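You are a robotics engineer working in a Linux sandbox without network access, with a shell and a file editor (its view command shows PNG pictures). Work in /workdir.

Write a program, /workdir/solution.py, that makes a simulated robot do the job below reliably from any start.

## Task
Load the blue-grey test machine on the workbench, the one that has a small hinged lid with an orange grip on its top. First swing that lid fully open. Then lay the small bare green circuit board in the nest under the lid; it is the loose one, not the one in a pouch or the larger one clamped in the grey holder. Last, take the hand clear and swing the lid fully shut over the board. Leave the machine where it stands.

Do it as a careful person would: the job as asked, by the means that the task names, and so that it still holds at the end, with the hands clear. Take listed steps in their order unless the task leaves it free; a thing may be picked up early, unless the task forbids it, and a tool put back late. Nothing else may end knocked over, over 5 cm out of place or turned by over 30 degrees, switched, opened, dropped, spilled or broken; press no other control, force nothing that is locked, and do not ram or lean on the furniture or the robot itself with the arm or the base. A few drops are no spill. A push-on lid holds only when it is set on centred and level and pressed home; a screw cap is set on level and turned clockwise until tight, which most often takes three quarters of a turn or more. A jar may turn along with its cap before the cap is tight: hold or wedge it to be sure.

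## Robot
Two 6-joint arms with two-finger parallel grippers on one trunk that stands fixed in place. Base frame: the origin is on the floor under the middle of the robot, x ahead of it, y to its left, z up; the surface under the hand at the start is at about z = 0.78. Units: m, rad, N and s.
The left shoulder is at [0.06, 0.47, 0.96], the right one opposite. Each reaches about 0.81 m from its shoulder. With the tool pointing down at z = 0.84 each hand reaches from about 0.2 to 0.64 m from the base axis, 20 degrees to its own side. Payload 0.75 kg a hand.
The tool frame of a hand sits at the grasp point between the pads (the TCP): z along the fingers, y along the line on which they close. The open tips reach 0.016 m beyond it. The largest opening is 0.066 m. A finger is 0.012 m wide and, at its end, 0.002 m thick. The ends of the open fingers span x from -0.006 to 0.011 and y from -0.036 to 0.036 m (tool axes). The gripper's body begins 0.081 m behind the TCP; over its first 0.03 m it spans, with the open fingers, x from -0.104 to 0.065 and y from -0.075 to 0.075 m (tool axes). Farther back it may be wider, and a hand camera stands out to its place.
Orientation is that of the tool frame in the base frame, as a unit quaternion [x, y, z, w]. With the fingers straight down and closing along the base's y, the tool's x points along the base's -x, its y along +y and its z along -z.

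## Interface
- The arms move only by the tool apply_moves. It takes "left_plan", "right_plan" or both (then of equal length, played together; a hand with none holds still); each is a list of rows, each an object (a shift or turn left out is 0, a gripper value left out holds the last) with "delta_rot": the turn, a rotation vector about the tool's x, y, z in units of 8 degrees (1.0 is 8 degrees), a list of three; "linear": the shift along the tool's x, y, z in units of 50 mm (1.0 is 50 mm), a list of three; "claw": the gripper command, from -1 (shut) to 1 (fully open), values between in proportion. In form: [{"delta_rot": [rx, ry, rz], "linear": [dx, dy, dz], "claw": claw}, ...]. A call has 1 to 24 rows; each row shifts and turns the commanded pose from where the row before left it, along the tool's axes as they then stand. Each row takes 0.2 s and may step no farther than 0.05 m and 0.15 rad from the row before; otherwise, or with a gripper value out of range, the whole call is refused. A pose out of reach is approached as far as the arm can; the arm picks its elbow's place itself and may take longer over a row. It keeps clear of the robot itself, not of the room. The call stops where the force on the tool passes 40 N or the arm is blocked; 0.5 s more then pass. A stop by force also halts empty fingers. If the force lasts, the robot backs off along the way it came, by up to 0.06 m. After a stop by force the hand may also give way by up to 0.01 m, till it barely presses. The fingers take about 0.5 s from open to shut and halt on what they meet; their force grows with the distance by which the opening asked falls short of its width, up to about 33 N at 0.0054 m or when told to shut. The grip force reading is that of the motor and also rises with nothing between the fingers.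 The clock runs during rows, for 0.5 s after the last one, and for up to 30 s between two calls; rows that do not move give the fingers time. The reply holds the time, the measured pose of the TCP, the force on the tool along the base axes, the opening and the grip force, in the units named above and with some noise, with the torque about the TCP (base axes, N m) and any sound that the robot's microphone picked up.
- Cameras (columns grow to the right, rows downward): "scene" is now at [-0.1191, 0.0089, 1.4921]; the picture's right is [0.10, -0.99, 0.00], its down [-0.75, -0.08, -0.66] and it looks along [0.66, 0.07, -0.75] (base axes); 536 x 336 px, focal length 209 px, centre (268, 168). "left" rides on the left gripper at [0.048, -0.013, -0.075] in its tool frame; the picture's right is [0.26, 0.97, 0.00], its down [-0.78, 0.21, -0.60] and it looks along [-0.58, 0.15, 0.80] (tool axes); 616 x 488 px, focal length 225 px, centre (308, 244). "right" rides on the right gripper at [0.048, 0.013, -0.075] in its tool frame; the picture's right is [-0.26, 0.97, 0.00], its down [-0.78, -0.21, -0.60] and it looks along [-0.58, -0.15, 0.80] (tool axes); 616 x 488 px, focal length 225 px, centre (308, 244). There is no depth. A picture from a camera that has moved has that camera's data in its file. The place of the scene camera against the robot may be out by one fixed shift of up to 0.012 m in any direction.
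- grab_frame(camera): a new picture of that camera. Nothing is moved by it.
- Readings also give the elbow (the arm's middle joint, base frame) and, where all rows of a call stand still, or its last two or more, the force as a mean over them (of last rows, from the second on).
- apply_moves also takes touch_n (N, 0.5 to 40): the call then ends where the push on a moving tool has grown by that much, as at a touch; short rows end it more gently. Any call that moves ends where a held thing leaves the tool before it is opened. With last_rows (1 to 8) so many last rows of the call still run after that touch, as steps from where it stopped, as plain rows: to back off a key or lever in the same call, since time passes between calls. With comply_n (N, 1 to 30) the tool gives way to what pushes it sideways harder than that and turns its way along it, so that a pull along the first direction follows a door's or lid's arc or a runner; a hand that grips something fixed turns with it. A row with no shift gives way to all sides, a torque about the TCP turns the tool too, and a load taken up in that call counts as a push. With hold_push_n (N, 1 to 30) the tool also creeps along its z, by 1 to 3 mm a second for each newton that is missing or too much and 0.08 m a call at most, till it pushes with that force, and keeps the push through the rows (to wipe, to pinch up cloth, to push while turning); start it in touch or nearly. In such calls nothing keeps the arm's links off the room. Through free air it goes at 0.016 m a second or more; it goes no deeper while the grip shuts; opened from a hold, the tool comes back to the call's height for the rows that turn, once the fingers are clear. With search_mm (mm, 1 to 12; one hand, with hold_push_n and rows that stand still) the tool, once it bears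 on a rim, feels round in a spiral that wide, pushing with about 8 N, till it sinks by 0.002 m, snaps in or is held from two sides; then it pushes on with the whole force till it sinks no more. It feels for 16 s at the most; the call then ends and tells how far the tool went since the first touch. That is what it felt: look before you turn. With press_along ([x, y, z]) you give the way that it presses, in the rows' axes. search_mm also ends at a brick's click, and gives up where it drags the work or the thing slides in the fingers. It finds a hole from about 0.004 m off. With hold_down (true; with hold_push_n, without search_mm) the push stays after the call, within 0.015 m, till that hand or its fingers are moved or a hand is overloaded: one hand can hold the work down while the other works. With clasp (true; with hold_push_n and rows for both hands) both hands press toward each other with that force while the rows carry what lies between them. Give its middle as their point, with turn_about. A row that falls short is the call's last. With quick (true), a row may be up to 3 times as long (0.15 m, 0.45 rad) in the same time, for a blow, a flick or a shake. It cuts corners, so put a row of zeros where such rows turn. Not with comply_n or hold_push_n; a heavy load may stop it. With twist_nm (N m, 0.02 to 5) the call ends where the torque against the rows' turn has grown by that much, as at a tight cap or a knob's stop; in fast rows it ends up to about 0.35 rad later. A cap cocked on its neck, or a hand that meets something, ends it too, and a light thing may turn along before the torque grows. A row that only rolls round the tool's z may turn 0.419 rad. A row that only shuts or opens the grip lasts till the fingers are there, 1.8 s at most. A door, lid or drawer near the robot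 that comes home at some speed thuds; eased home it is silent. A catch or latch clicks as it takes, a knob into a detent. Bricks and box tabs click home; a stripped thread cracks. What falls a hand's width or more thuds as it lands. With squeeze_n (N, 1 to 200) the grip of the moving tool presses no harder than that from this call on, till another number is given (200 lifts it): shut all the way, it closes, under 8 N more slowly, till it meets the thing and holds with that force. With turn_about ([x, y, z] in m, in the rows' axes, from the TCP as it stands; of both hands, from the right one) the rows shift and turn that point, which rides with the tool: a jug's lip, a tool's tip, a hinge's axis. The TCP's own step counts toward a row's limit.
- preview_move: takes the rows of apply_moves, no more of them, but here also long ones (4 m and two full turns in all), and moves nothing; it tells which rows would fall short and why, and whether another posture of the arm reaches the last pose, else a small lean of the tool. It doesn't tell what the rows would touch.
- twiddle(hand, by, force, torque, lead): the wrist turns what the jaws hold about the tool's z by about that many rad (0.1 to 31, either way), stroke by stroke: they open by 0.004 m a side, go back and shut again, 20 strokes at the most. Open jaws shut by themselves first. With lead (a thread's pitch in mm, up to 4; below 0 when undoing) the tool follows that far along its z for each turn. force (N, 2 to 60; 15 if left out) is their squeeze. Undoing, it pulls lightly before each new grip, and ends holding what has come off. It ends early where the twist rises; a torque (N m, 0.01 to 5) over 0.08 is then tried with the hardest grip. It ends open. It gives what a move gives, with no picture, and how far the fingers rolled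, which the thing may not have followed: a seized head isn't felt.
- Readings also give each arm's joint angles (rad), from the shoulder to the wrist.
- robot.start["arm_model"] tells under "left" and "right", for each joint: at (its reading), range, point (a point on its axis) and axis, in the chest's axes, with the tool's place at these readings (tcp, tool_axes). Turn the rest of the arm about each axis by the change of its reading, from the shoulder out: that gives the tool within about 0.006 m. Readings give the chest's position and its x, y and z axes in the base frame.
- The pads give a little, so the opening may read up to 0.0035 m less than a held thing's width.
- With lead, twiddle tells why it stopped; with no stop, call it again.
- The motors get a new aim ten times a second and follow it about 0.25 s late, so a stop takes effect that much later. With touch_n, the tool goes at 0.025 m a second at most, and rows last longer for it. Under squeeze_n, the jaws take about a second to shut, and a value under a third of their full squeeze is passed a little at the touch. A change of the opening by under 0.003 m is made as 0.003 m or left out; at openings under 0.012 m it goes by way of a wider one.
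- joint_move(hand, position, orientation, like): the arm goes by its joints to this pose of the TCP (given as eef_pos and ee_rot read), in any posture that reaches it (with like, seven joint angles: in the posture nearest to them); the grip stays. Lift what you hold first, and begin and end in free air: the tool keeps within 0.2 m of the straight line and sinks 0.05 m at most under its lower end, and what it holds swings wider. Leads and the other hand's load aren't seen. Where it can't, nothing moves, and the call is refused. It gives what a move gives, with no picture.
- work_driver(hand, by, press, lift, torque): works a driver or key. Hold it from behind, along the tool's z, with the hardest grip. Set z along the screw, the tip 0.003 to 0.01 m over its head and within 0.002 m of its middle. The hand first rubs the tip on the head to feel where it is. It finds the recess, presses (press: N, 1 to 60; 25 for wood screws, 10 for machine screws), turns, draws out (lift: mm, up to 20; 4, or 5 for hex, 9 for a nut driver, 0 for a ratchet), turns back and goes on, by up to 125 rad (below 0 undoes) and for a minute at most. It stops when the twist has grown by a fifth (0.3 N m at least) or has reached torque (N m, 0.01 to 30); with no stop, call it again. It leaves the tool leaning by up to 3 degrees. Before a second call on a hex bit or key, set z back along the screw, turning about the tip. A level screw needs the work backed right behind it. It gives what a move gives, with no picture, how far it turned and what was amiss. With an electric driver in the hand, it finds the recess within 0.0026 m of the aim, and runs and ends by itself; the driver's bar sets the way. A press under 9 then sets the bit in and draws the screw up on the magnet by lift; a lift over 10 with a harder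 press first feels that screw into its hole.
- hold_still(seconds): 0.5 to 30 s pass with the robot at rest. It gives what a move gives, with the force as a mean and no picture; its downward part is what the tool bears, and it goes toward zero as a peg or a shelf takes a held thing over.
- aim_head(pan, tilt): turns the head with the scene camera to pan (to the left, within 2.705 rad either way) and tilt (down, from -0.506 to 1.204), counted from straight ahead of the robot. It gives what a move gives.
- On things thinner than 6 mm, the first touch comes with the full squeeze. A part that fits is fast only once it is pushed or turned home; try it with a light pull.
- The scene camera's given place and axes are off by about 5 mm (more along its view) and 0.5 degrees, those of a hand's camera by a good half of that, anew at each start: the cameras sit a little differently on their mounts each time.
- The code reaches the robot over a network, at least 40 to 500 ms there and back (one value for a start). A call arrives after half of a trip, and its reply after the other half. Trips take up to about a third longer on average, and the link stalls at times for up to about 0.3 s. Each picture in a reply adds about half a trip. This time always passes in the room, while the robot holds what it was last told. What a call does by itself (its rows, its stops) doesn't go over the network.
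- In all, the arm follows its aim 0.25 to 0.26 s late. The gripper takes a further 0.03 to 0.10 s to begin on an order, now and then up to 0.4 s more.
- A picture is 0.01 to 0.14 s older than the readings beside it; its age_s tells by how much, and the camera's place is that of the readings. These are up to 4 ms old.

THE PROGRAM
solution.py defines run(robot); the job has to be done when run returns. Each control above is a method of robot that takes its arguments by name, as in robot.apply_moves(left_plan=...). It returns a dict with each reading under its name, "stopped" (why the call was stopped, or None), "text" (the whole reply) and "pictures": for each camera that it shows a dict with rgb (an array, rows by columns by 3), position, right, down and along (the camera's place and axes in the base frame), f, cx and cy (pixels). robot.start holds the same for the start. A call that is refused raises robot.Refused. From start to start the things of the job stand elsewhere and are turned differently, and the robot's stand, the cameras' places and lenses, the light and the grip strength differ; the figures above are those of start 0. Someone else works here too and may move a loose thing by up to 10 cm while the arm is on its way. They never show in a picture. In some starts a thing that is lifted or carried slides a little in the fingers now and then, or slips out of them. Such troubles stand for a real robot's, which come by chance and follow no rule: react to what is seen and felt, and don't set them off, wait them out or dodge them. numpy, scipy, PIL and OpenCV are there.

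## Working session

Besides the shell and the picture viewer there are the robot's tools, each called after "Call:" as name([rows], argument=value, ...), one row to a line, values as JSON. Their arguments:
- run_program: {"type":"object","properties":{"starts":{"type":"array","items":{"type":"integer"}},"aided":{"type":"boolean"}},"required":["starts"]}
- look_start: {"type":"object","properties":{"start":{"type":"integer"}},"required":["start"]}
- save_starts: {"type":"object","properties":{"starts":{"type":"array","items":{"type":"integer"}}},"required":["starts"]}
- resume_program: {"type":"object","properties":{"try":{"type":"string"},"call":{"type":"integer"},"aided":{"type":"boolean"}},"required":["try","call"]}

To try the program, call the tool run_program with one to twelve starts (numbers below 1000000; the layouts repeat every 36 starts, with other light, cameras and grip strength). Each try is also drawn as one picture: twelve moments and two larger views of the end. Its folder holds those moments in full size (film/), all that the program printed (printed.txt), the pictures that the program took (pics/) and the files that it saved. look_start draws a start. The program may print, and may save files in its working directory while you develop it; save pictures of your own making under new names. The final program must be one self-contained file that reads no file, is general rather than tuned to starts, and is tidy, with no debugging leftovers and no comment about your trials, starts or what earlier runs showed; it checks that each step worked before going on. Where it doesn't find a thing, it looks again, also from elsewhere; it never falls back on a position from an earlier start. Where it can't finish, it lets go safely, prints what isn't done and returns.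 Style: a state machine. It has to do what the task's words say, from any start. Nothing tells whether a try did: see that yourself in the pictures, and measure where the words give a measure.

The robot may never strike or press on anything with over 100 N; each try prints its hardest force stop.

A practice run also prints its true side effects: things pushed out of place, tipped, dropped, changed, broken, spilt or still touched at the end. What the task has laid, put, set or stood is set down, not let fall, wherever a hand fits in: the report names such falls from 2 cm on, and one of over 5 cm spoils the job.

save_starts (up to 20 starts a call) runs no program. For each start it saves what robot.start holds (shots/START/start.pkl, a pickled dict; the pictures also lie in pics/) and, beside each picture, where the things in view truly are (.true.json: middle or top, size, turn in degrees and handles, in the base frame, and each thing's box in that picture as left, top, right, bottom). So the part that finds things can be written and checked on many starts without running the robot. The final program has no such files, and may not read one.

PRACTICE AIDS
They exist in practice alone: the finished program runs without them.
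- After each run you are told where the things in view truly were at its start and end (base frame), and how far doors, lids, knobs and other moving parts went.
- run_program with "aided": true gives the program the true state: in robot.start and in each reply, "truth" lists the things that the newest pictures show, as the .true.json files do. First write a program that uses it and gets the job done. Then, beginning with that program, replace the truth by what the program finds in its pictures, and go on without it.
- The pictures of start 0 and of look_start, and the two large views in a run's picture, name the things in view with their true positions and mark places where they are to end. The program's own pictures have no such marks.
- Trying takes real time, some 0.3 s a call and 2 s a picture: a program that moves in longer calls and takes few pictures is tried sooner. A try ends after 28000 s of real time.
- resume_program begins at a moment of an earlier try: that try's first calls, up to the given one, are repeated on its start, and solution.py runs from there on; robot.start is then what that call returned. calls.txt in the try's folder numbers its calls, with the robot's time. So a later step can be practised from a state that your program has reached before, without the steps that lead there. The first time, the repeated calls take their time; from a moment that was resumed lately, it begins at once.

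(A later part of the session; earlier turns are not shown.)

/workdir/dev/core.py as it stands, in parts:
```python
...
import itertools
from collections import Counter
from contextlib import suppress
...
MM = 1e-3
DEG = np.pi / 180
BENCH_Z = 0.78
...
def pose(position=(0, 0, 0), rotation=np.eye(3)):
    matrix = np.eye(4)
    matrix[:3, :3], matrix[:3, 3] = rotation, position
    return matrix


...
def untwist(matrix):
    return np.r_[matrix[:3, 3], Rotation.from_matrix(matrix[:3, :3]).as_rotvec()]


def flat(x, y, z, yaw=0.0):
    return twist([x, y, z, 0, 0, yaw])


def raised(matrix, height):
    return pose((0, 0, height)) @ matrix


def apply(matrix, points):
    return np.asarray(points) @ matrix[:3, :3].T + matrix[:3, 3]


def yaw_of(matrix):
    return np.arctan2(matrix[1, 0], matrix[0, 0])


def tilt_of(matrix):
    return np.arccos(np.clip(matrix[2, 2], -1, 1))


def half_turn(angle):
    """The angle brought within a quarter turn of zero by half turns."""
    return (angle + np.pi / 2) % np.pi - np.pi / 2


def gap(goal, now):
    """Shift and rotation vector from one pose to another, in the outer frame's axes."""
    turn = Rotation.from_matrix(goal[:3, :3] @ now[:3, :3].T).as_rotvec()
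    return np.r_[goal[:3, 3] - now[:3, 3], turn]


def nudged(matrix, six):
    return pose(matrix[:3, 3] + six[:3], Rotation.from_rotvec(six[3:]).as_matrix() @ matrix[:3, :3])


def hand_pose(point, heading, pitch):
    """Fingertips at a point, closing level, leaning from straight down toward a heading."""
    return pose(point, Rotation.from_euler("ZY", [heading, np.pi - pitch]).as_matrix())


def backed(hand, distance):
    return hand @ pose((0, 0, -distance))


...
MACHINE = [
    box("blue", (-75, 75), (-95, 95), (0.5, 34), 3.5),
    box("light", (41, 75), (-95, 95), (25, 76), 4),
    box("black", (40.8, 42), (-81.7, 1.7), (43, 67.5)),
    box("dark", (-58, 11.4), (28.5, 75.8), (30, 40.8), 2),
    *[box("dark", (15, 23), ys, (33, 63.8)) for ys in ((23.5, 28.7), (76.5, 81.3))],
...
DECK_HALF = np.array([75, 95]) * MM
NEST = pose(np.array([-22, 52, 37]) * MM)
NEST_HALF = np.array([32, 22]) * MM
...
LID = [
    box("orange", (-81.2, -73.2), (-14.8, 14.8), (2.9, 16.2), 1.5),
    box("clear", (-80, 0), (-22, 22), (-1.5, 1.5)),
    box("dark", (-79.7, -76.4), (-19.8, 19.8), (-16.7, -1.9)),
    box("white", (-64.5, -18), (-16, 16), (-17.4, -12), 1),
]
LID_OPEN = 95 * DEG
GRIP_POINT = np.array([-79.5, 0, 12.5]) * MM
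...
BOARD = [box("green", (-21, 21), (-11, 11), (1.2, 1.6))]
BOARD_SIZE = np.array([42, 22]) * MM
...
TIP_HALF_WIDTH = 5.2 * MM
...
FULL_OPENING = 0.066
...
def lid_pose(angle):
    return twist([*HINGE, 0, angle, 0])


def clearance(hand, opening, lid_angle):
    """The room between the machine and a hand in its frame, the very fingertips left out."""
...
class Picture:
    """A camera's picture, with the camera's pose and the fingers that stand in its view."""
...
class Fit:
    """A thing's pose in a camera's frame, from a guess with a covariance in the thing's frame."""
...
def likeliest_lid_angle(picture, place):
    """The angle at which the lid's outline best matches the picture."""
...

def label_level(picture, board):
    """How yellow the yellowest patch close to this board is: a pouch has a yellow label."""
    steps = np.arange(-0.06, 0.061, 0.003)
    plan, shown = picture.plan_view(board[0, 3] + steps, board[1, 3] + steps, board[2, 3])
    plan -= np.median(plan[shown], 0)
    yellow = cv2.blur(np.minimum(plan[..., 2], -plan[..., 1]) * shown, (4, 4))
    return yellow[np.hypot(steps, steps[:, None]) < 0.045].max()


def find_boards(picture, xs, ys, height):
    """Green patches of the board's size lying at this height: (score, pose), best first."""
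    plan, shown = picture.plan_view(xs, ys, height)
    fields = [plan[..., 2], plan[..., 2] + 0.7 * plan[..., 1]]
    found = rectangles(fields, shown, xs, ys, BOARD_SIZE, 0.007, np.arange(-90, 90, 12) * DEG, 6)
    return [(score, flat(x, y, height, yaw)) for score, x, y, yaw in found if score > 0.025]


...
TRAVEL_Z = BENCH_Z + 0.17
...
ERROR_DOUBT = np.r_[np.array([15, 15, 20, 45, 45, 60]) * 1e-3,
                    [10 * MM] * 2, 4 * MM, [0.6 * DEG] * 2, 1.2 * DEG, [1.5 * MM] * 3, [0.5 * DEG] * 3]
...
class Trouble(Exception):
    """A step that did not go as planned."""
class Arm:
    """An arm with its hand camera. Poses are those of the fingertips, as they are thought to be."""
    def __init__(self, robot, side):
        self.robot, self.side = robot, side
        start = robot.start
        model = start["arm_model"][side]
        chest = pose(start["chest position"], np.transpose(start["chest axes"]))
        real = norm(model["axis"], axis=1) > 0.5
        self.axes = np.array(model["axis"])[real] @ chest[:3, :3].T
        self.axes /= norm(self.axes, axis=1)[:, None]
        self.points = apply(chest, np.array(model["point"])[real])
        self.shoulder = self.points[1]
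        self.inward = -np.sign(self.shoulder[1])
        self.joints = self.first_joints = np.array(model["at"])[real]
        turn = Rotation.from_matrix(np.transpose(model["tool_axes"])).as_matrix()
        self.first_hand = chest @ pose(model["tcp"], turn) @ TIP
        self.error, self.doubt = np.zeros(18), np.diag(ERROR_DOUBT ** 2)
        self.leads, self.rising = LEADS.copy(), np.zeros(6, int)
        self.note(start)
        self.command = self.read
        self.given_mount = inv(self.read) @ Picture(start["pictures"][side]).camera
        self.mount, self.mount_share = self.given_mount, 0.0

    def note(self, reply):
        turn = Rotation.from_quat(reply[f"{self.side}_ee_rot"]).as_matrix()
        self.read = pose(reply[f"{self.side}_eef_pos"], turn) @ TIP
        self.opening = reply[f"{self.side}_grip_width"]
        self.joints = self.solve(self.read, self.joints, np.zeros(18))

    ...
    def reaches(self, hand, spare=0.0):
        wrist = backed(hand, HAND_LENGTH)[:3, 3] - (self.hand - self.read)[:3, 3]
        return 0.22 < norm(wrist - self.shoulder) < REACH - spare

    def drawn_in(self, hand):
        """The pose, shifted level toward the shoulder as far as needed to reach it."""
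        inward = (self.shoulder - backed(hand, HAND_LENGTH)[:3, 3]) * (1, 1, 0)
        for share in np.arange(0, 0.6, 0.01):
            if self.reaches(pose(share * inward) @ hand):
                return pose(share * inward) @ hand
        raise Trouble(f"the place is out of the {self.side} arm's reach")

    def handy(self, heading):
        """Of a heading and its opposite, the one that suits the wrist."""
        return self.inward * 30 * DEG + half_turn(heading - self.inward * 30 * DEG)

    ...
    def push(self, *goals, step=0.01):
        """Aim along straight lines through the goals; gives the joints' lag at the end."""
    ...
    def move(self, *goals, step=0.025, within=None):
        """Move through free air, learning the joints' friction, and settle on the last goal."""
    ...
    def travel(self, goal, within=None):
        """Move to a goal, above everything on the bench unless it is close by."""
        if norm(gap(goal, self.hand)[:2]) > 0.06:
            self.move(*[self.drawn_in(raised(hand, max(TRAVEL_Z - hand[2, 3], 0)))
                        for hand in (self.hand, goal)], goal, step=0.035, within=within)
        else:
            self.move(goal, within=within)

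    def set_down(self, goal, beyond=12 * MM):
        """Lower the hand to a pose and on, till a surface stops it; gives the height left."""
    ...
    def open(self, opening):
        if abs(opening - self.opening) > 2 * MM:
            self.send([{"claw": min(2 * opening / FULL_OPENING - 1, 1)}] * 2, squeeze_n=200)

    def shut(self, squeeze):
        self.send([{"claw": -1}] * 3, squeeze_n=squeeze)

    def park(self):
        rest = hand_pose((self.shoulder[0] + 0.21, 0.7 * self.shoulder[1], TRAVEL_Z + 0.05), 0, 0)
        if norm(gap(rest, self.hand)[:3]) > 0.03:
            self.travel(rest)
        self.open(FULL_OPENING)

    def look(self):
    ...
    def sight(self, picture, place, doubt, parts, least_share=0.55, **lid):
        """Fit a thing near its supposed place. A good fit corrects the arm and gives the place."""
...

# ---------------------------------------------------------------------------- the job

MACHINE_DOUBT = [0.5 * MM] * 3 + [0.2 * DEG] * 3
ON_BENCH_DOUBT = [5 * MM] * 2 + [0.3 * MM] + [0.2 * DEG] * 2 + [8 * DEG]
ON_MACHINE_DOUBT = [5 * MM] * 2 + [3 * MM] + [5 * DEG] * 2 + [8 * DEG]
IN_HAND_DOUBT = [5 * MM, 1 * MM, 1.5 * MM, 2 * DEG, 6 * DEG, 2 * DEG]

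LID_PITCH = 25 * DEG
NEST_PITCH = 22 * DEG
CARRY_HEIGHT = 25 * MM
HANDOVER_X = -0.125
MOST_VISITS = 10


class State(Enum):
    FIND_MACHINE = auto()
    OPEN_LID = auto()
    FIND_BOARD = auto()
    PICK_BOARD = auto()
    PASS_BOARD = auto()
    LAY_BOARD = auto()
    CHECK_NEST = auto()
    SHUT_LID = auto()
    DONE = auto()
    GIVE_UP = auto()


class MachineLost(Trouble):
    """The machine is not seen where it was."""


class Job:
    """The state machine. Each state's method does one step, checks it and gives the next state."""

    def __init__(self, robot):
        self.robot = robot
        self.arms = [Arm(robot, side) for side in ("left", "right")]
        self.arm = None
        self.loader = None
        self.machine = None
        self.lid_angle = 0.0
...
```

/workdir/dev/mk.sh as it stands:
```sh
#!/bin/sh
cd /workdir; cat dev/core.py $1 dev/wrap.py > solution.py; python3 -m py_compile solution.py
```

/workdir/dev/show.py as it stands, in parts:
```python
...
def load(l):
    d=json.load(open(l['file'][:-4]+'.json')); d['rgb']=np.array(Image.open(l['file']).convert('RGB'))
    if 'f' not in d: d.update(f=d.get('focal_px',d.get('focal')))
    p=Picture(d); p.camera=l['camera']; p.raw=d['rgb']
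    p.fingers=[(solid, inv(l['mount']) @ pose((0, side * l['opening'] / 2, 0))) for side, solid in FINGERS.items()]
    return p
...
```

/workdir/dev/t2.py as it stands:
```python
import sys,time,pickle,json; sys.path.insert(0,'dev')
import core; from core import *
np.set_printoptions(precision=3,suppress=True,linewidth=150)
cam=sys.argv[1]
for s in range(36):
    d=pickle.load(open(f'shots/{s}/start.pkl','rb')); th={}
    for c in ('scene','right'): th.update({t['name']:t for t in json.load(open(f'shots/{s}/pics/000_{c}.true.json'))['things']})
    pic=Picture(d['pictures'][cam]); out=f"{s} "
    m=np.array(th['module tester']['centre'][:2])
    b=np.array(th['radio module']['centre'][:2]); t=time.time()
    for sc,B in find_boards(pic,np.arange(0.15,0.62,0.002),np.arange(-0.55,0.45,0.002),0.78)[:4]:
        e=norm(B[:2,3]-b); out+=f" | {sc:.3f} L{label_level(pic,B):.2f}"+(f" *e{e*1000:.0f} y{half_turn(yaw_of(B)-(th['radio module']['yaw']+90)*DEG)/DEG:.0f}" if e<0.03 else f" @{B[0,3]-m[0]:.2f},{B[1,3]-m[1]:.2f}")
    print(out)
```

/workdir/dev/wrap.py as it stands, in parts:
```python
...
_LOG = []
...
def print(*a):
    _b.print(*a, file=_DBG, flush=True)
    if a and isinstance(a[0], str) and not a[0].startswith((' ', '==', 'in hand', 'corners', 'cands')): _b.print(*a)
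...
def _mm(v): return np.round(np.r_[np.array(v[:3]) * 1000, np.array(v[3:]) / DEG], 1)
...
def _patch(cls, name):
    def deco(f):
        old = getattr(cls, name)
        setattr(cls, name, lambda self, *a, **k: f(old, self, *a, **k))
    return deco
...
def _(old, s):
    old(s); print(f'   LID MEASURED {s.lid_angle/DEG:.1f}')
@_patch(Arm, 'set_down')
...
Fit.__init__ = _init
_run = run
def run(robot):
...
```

```bash
cd /workdir; python3 - <<'E'
import pickle,numpy as np
d=pickle.load(open('shots/0/start.pkl','rb'))
for s in ('left','right'): print(s,d['arm_model'][s]['range'],d['arm_model'][s]['at'])
E
grep -h "SET DOWN" runs/01[01]*/debug.txt | awk '{print $4}' | tr '\n' ' '; grep -h "in hand\|corners" runs/01[01]*/debug.txt; grep -B6 -A3 "left the tool" runs/011_start15/debug.txt runs/011_start0/debug.txt | cut -c1-220
```

```text
left [[-3.05433, 3.05433], [-1.81514, 1.22173], [0.0, 0.0], [0.03491, 3.10669], [-3.05433, 3.05433], [-1.8326, 2.19911], [-3.05433, 3.05433]] [0.95487, 0.53878, 0.0, 0.91735, 0.00192, 1.70065, 0.95312]
right [[-3.05433, 3.05433], [-1.81514, 1.22173], [0.0, 0.0], [0.03491, 3.10669], [-3.05433, 3.05433], [-1.8326, 2.19911], [-3.05433, 3.05433]] [0.51941, 0.14923, 0.0, 1.41756, -0.0007, 1.58598, 0.51679]
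-0.3 0.1 2.8 -0.2 0.3 -0.1 -1.1 -0.6 -0.6 0.3 0.2 -0.6 -1.2 0.8 0.2 -0.1 -1.6 0.8 0.6 in hand [-2.1 -0.   0.3 -0.3 -0.8  0.6] 0.6333333333333333 60
corners [22.4 11.8  3.8] 0.3035771534689716
in hand [-0.6 -0.2  1.1  0.4  2.  -0.3] 0.8596491228070176 57
corners [23.2 12.1  3.7] 1.3164257288669363
in hand [-2.8 -0.1 -0.1  0.9  5.1  0.2] 0.8 60
corners [22.  12.3  5.1] 1.627754131110452
in hand [-1.2 -0.4  1.3  0.7  0.2 -0.2] 0.9482758620689655 58
corners [22.3 11.3  5.1] 1.7493625408791174
runs/011_start15/debug.txt-   [36 t62.5] right -> [ 496.4 -182.8  778.6] miss [ 0.5  1.2  1.4  0.3 -0.1 -0.1] w 40.4 F [6.7, 5.2, 10.2]
runs/011_start15/debug.txt-   [37 t63.2] right -> [ 496.4 -182.8  775.6] miss [ 0.6  1.2  4.4  0.3 -0.1 -0.1] w 40.5 F [5.6, 5.3, 12.9]
runs/011_start15/debug.txt-   SET DOWN at -0.1
runs/011_start15/debug.txt-   [38] right shut 14: w 21.3 force 12.3
runs/011_start15/debug.txt-   [39 t68.0] right -> [ 496.4 -182.8  805.1] miss [ -2.2  -2.  -10.3  -0.6   0.8   0.1] w 21.3 F [-2.6, -1.0, -8.6]
runs/011_start15/debug.txt-== PASS_BOARD call 39 t 68.0
runs/011_start15/debug.txt:      text: ['stopped in row 23 (right hand): the held thing left the tool; the commanded pose is now the measured one']
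runs/011_start15/debug.txt:PASS_BOARD: the right arm was stopped: stopped in row 23 (right hand): the held thing left the tool; the commanded pose is now the measured one
runs/011_start15/debug.txt-   [42 t76.1] right -> [352.  -71.7 836.6] miss [-0.4 -3.  -3.2 -0.4 -0.2  0.1] w 30.0 F [-1.3, -1.6, -9.2]
runs/011_start15/debug.txt-== FIND_BOARD call 42 t 76.1
runs/011_start15/debug.txt-   [43 t78.0] right -> [351.  -72.1 930. ] miss [ 0.6 -2.3 -1.2 -0.4  0.  -0. ] w 30.0 F [0.6, 1.0, -8.7]
--
runs/011_start0/debug.txt-   [36 t64.2] right -> [ 415.8 -277.9  778.5] miss [-1.1  0.7  1.2  0.1  0.5  0.2] w 40.0 F [-2.4, 0.1, 11.7]
runs/011_start0/debug.txt-   [37 t65.2] right -> [ 415.8 -277.9  775.5] miss [-1.   0.7  4.2  0.   0.3  0.1] w 40.0 F [-3.3, -1.0, 18.1]
runs/011_start0/debug.txt-   SET DOWN at -0.3
runs/011_start0/debug.txt-   [38] right shut 14: w 21.4 force 11.2
runs/011_start0/debug.txt-   [39 t68.8] right -> [ 415.8 -277.9  805. ] miss [-1.6 -0.7 -3.9 -0.2  0.7 -0.1] w 21.4 F [-2.2, -0.4, -10.1]
runs/011_start0/debug.txt-== PASS_BOARD call 39 t 68.8
runs/011_start0/debug.txt:      text: ['stopped in row 13 (right hand): the held thing left the tool; the commanded pose is now the measured one']
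runs/011_start0/debug.txt:PASS_BOARD: the right arm was stopped: stopped in row 13 (right hand): the held thing left the tool; the commanded pose is now the measured one
runs/011_start0/debug.txt-   [42 t75.3] right -> [ 309.1 -144.9  838.8] miss [-0.3 -1.1 -0.4 -0.  -0.1  0.3] w 30.1 F [-2.7, -2.0, -9.7]
runs/011_start0/debug.txt-== FIND_BOARD call 42 t 75.3
runs/011_start0/debug.txt-   [43 t76.8] right -> [ 308.9 -145.1  930. ] miss [ 0.1 -1.9 -0.3 -0.2  0.2  0. ] w 30.1 F [-0.2, 1.0, -8.9]
```

```bash
cd /workdir; python3 - <<'E'
p='dev/core.py'; s=open(p).read()
def rep(a,b):
    global s
    assert s.count(a)==1,(s.count(a),a); s=s.replace(a,b)
rep('from collections import Counter','from collections import Counter, namedtuple')
rep('''def tilt_of(matrix):
    return np.arccos(np.clip(matrix[2, 2], -1, 1))
''','''def heading_of(hand):
    return np.arctan2(-hand[1, 0], -hand[0, 0])
''')
rep('''def label_level(picture, board):
    """How yellow the yellowest patch close to this board is: a pouch has a yellow label."""''','''def near_label(picture, board):
    """Whether the yellow label of a pouch shows right by this board."""''')
rep("< 0.045].max()\n","< 0.045].max() > 0.12\n")
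rep('''        self.error, self.doubt = np.zeros(18), np.diag(ERROR_DOUBT ** 2)
        self.leads''','''        self.error, self.doubt = np.zeros(18), np.diag(ERROR_DOUBT ** 2)
        self.oriented = False
        self.leads''')
rep('''    def note(self, reply):''','''    def forget(self):
        """Drop what has been learnt about the error of the readings."""
        self.error, self.doubt = np.zeros(18), np.diag(ERROR_DOUBT ** 2)
        self.oriented = False

    def note(self, reply):''')
rep("return self.inward * 30 * DEG + half_turn(heading - self.inward * 30 * DEG)","return self.easy_heading + half_turn(heading - self.easy_heading)")
rep('''        self.inward = -np.sign(self.shoulder[1])
''','''        self.side_sign = np.sign(self.shoulder[1])
        self.easy_heading = -self.side_sign * 50 * DEG
''')
a=s.index('# ---------------------------------------------------------------------------- the job')
s=s[:a]+'''# ---------------------------------------------------------------------------- the job

MACHINE_DOUBT = [0.5 * MM] * 3 + [0.2 * DEG] * 3
ON_BENCH_DOUBT = [5 * MM] * 2 + [0.3 * MM] + [0.2 * DEG] * 2 + [8 * DEG]
ON_MACHINE_DOUBT = [5 * MM] * 2 + [2 * MM] + [4 * DEG] * 2 + [8 * DEG]
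IN_HAND_DOUBT = [5 * MM, 1 * MM, 1.5 * MM, 2 * DEG, 6 * DEG, 2 * DEG]

LID_PITCH = 25 * DEG
CARRY_HEIGHT = 22 * MM
FRONT_X = -0.125
MOST_VISITS = 12

# A way to take the board; a direct one also serves to lay it in the nest.
Grasp = namedtuple("Grasp", "arm hand width direct")


class State(Enum):
    FIND_MACHINE = auto()
    OPEN_LID = auto()
    FIND_BOARD = auto()
    PICK_BOARD = auto()
    PASS_BOARD = auto()
    LAY_BOARD = auto()
    CHECK_NEST = auto()
    SHUT_LID = auto()
    DONE = auto()


STEPS = {State.OPEN_LID: "open the lid", State.FIND_BOARD: "lay the board in the nest",
         State.SHUT_LID: "shut the lid"}


class MachineLost(Trouble):
    """The machine is not seen where it was."""


class Job:
    """The state machine. Each state's method does one step, checks it and gives the next state."""

    def __init__(self, robot):
        self.robot = robot
        self.arms = [Arm(robot, side) for side in ("left", "right")]
        self.arm = None             # the arm at work
        self.loader = None          # the arm that works the lid and the nest
        self.machine = None
        self.lid_angle = 0.0
        self.board = None           # where the board is thought to lie
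        self.held = None            # its pose in the hand, while it is held
        self.held_width = 0.0
        self.misses = 0             # picks that failed where it lies now
        self.pouches = []
        self.visits = Counter()
        self.undone = list(STEPS)   # the first state of each step that is still to do

    def run(self):
        state = State.FIND_MACHINE
        while state is not State.DONE and self.visits[state] < MOST_VISITS:
            self.visits[state] += 1
            try:
                state = getattr(self, state.name.lower())()
            except (Trouble, self.robot.Refused) as trouble:
                print(f"{state.name}: {trouble}")
                self.let_go()
                state = State.FIND_MACHINE if isinstance(trouble, MachineLost) else self.undone[0]
        self.let_go()
        for arm in self.arms:
            with suppress(Trouble, self.robot.Refused):
                arm.park()
        print("Not done: " + "; ".join(map(STEPS.get, self.undone)) + "." if self.undone else "Done.")

    def step_done(self):
        del self.undone[0]
        return self.undone[0] if self.undone else State.DONE

    # ------------------------------------------------------------------------ states

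    def find_machine(self):
        self.arm = self.machine = None
        for arm in self.arms:
            arm.forget()
            with suppress(Trouble, self.robot.Refused):
                arm.park()
        for pan, tilt in ((0, 0.85), (0.45, 0.9), (-0.45, 0.9), (0, 1.15)):
            self.robot.aim_head(pan=pan, tilt=tilt)
            self.machine = find_machine(self.overview())
            if self.machine is not None:
                nest_side = apply(self.machine, (0, DECK_HALF[1], 0))
                self.loader = self.nearest_arms(nest_side)[0]
                return self.undone[0]
        raise MachineLost("the machine is not to be seen")

    def open_lid(self):
        self.use(self.loader)
        self.watch_machine()
        if self.lid_angle < LID_OPEN - 2.5 * DEG:
            self.swing_lid(LID_OPEN + min(2 + self.visits[State.OPEN_LID], 8) * DEG)
        if self.lid_angle < LID_OPEN - 2.5 * DEG:
            raise Trouble("the lid is not fully open")
        return self.step_done()

    def find_board(self):
        for point in self.places_to_look():
            arm = self.use(self.nearest_arms(point)[0])
            arm.travel(arm.drawn_in(hand_pose((*point, TRAVEL_Z), 0, 0)))
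            arm.open(FULL_OPENING)
            picture = arm.look()
            self.sight_machine(picture)
            board = self.sight_board(picture, point, 0.16)
            if board is not None:
                unmoved = self.board is not None and norm(gap(board, self.board)[:2]) < 15 * MM
                self.board, self.misses = board, self.misses + 1 if unmoved else 0
                return State.CHECK_NEST if self.in_nest(board) else State.PICK_BOARD
        self.pouches.clear()
        raise Trouble("the board is not to be seen")

    def pick_board(self):
        grasps = self.grasps(self.board)
        if not grasps:
            raise Trouble("no hand can get at the board")
        arm, hand, width, direct = grasps[self.misses // 2 % len(grasps)]
        self.use(arm)
        for distance, opening in ((0.08, FULL_OPENING), (0.018, width + 16 * MM)):
            arm.open(opening)
            arm.travel(arm.drawn_in(backed(hand, distance)), within=3 * MM)
            hand = nudged(hand, self.follow_board())
        arm.move(backed(hand, 0.012), within=1.5 * MM)
        if arm.set_down(hand) > (8 if self.over_machine(hand) else 5) * MM:
            raise Trouble("something is under the fingers")
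        arm.shut(14)
        self.held, self.held_width = inv(hand) @ self.board, width
        if not self.holds_board():
            raise Trouble("the fingers missed the board")
        self.carry(raised(hand, CARRY_HEIGHT), within=4 * MM)
        return State.LAY_BOARD if direct else State.PASS_BOARD

    def pass_board(self):
        """Set the board down square before the machine, where the loader can take it directly."""
        for y in sorted(np.arange(-0.15, 0.15, 0.01), key=lambda y: abs(y - NEST[1, 3])):
            place = self.machine @ flat(FRONT_X, y, 0)
            if (self.arm.reaches(self.hand_for(place), spare=0.025)
                    and any(grasp.direct for grasp in self.grasps(place))):
                self.carry_over(place)
                self.put_board(place)
                return State.PICK_BOARD
        raise Trouble("there is no place that both arms reach")

    def lay_board(self):
        arm, nest = self.arm, self.machine @ NEST
        self.carry_over(nest)
        picture = arm.look()
        self.sight_machine(picture)
        fit = Fit(picture, BOARD, inv(arm.mount) @ self.held, np.diag(np.square(IN_HAND_DOUBT)))
        if fit.share > 0.5:
            self.held = self.held @ pose(((inv(fit.guess) @ fit.place)[0, 3], 0, 0))
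        self.put_board(nest)
        return State.CHECK_NEST

    def check_nest(self):
        self.use(self.loader)
        board = self.sight_board(self.watch_machine(), self.board[:2, 3], 0.05)
        if board is None:
            raise Trouble("the board is not seen in the nest")
        self.board = board
        return self.step_done() if self.in_nest(board) else State.PICK_BOARD

    def shut_lid(self):
        self.use(self.loader)
        self.watch_machine()
        if self.lid_angle > 1.5 * DEG:
            self.swing_lid(-min(3 + 2 * self.visits[State.SHUT_LID], 11) * DEG)
        if self.lid_angle > 1.5 * DEG:
            raise Trouble("the lid is not fully shut")
        return self.step_done()

    # ------------------------------------------------------------------------ seeing

    def overview(self):
        return Picture(self.robot.grab_frame(camera="scene")["pictures"]["scene"])

    def watch_machine(self):
        """Look at the whole machine from above and measure the lid's angle; gives the picture."""
        arm = self.arm
        point = apply(self.machine, (-0.055, arm.side_sign * NEST[1, 3], 0.145))
        arm.travel(arm.drawn_in(hand_pose(point, yaw_of(self.machine), 15 * DEG)))
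        arm.open(FULL_OPENING)
        picture = arm.look()
        self.lid_angle = likeliest_lid_angle(picture, self.sight_machine(picture)[1].place)
        place, fit = self.sight_machine(picture)
        if place is None:
            raise MachineLost("the machine is not where it was")
        self.lid_angle, arm.oriented = fit.angle, True
        return picture

    def sight_machine(self, picture):
        return self.arm.sight(picture, self.machine, MACHINE_DOUBT, MACHINE,
                              hinged=LID, angle=self.lid_angle, angle_doubt=3 * DEG)

    def places_to_look(self):
        """Where the board last was, what the head's camera suggests, then all round the machine."""
        if self.board is not None:
            yield self.board[:2, 3]
        for arm in self.arms:
            arm.park()
        picture = self.overview()
        found = find_boards(picture, np.arange(0.15, 0.62, 0.002), np.arange(-0.55, 0.45, 0.002), BENCH_Z)
        found.sort(key=lambda item: 0.1 * norm(gap(item[1], self.machine)[:2]) - item[0])
        yield from [place[:2, 3] for _, place in found if not self.pouched(picture, place)][:2]
        for y, x in itertools.product((-0.22, 0, -0.42, 0.22), (-0.12, 0.04)):
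            yield apply(self.machine, (x, y, 0))[:2]

    def pouched(self, picture, board):
        """Whether this board lies in a pouch, by this picture or an earlier one."""
        if not self.over_machine(board) and near_label(picture, board):
            self.pouches.append(board)
        return any(norm(gap(board, pouch)[:2]) < 0.025 for pouch in self.pouches)

    def sight_board(self, picture, near, radius):
        """The loose board's pose, laid level, if the picture shows it within a radius of a point."""
        steps = np.arange(-radius - 0.03, radius + 0.03, max(1.5 * MM, radius / 100))
        found = [(score, place) for height in (0, NEST[2, 3])
                 for score, place in find_boards(picture, near[0] + steps, near[1] + steps, BENCH_Z + height)
                 if self.over_machine(place) == (height > 0)]
        for _, place in sorted(found, key=lambda item: -item[0])[:4]:
            if self.pouched(picture, place):
                continue
            doubt = ON_MACHINE_DOUBT if self.over_machine(place) else ON_BENCH_DOUBT
            board, _ = self.arm.sight(picture, place, doubt, BOARD, least_share=0.65)
            if board is not None and not self.pouched(picture, board):
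                return flat(*board[:2, 3], place[2, 3], yaw_of(board))
        return None

    def follow_board(self):
        """Look at the board again; gives the small shift and turn since it was last seen."""
        picture = self.arm.look()
        self.sight_machine(picture)
        before, board = self.board, self.sight_board(picture, self.board[:2, 3], 0.05)
        if board is None:
            raise Trouble("the board is not where it was")
        self.board = board
        shift, turn = gap(board, before)[:3], half_turn(yaw_of(board) - yaw_of(before))
        if norm(shift) > 15 * MM or abs(turn) > 20 * DEG:
            raise Trouble("the board has moved")
        return np.r_[shift, 0, 0, turn]

    def over_machine(self, place):
        return (np.abs(apply(inv(self.machine), place[:3, 3])[:2]) < DECK_HALF).all()

    def in_nest(self, board):
        corners = apply(inv(self.machine @ NEST) @ board, BOARD[0].corners)
        return (np.abs(corners[:, :2]) < NEST_HALF + 1 * MM).all()

    # ------------------------------------------------------------------------ handling

    def nearest_arms(self, point):
        return sorted(self.arms, key=lambda arm: norm(arm.shoulder[:2] - point[:2]))

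    def use(self, arm):
        """Work with this arm from now on, the other one out of the way."""
        if self.arm not in (None, arm):
            self.arm.park()
        self.arm = arm
        if not arm.oriented:
            self.watch_machine()
        return arm

    def lid_hold(self, angle):
        """The hand's pose on the lid's grip, leaning as little as the arm's reach allows."""
        point = apply(self.machine @ lid_pose(angle), GRIP_POINT)
        for pitch in LID_PITCH + np.arange(0, 30, 0.5) * DEG:
            hand = backed(hand_pose(point, yaw_of(self.machine), pitch), -3 * MM)
            if self.loader.reaches(hand) and self.loader.reaches(backed(hand, 0.03)):
                return hand
        raise Trouble("the lid is out of reach")

    def swing_lid(self, goal):
        """Pinch the grip's ends, follow its arc to an angle, let go and see how far the lid went."""
        arm, caught = self.arm, self.lid_angle < 10 * DEG
        hold = self.lid_hold(self.lid_angle)
        arm.move(backed(hold, 0.03))
        self.sight_machine(arm.look())
        arm.move(backed(hold, 0.012), within=2 * MM)
        arm.move(hold, step=0.006)
        arm.shut(30 if caught else 12)
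        if not 26 * MM < arm.opening < 47 * MM:
            raise Trouble("the lid's grip is not between the fingers")
        angles = np.linspace(self.lid_angle, goal, int(abs(goal - self.lid_angle) / (4 * DEG)) + 2)
        holds = [self.lid_hold(angle) for angle in angles[1:]]
        if caught and len(holds) > 8:
            arm.push(*holds[:7])
            arm.shut(12)
            del holds[:7]
        arm.push(*holds)
        self.lid_angle = np.clip(goal, 0, LID_OPEN)
        arm.open(FULL_OPENING)
        arm.move(backed(holds[-1], 0.03))
        self.watch_machine()

    def grasps(self, board):
        """The ways to take the board that are in reach and clear of the machine, the best first."""
        ways = [(arm, turn, (0, 12, 24), False)
                for arm in self.nearest_arms(board[:2, 3]) for turn in (0, 1)]
        if abs(half_turn(yaw_of(board) - yaw_of(self.machine))) < 30 * DEG:
            ways.insert(0, (self.loader, 0, (22, 28), True))
        found = []
        for arm, turn, pitches, direct in ways:
            heading, width = arm.handy(yaw_of(board) + turn * 90 * DEG), BOARD_SIZE[1 - turn]
            for pitch in np.multiply(pitches, DEG):
                hand = raised(hand_pose(board[:3, 3], heading, pitch), TIP_HALF_WIDTH * np.sin(pitch))
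                if arm.reaches(hand) and arm.reaches(backed(hand, 0.03)):
                    room = clearance(inv(self.machine) @ hand, width + 16 * MM, self.lid_angle)
                    found.append((min(room, 0), Grasp(arm, hand, width, direct)))
                    if room > 0:
                        break
        return [grasp for room, grasp in sorted(found, key=lambda item: -item[0]) if room > -6 * MM]

    def holds_board(self):
        return self.held is not None and abs(self.arm.opening - self.held_width) < 4 * MM

    def hand_for(self, board):
        """The hand's pose that puts the held board at this place, either way round."""
        options = [board @ flat(0, 0, 0, turn) @ inv(self.held) for turn in (0, np.pi)]
        return min(options, key=lambda hand: abs(heading_of(hand) - self.arm.easy_heading))

    def carry(self, *hands, within=None):
        try:
            self.arm.move(*hands, step=0.02, within=within)
        finally:
            self.board = self.arm.hand @ self.held
        if not self.holds_board():
            raise Trouble("the board has slipped out of the fingers")

    def carry_over(self, place):
        """Carry the board low, by way of the machine's front, to just over a place."""
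        def in_front(hand):
            beyond = max((inv(self.machine) @ hand)[0, 3] - FRONT_X, 0)
            return pose(-beyond * self.machine[:3, 0]) @ hand

        start, goal = self.arm.hand, raised(self.hand_for(place), CARRY_HEIGHT)
        if not (self.over_machine(start) and self.over_machine(goal)):
            front = in_front(goal)
            self.carry(in_front(start), raised(front, min(start[2, 3] - goal[2, 3], 0)))
            self.carry(front, within=4 * MM)
        self.carry(goal)

    def put_board(self, place):
        """Set the held board down at a place and take the fingers off it."""
        arm, goal = self.arm, self.hand_for(place)
        self.carry(raised(goal, 12 * MM), within=1.5 * MM)
        arm.set_down(goal)
        if not self.holds_board():
            raise Trouble("the board has slipped out of the fingers")
        arm.open(self.held_width + 10 * MM)
        self.board, self.held, self.misses = place, None, 0
        arm.move(raised(backed(arm.hand, 0.015), 0.02), step=0.012)

    def let_go(self):
        """Set down what the working hand holds, and draw the hand back."""
        arm = self.arm
        if arm is None:
            return
        with suppress(Trouble, self.robot.Refused):
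            if self.holds_board():
                arm.set_down(arm.hand, beyond=0.08)
        self.held = None
        with suppress(Trouble, self.robot.Refused):
            arm.open(min(max(arm.opening + 10 * MM, 30 * MM), FULL_OPENING))
            if arm.hand[2, 3] < BENCH_Z + 0.14:
                arm.move(arm.drawn_in(backed(arm.hand, 0.04)))


def run(robot):
    Job(robot).run()
'''
open(p,'w').write(s)
E
sed -i 's/label_level(pic,B):.2f/near_label(pic,B)/' dev/t2.py
python3 - <<'E'
p='/workdir/dev/wrap.py'; s=open(p).read()
s=s.replace("    old(s); print(f'   LID MEASURED {s.lid_angle/DEG:.1f}')","    p = old(s); print(f'   LID MEASURED {s.lid_angle/DEG:.1f}'); return p")
s=s.replace("_run = run","""@_patch(Job, 'in_nest')
def _(old, s, b):
    r = old(s, b); print('   in_nest', r, _mm(untwist(inv(s.machine @ NEST) @ b))); return r
@_patch(Job, 'hand_for')
def _(old, s, b):
    return old(s, b)
@_patch(Job, 'put_board')
def _(old, s, b):
    print('   put held', _mm(untwist(s.held)), 'last fit', _mm(untwist(inv(_LOG[-1]['guess']) @ _LOG[-1]['place'])), round(_LOG[-1]['share'], 2)); return old(s, b)
_run = run""")
open(p,'w').write(s)
E
dev/mk.sh; python3 -m pyflakes dev/core.py 2>&1 | head; awk 'length>110' dev/core.py
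```

```text
python3.13: No module named pyflakes
```

```bash
cd /workdir; python3 - <<'E'
p='dev/core.py'; s=open(p).read()
s=s.replace("return State.CHECK_NEST if self.in_nest(board) else State.PICK_BOARD","return self.step_done() if self.in_nest(board) else State.PICK_BOARD")
open(p,'w').write(s)
E
dev/mk.sh
```

```text
(no output)
```

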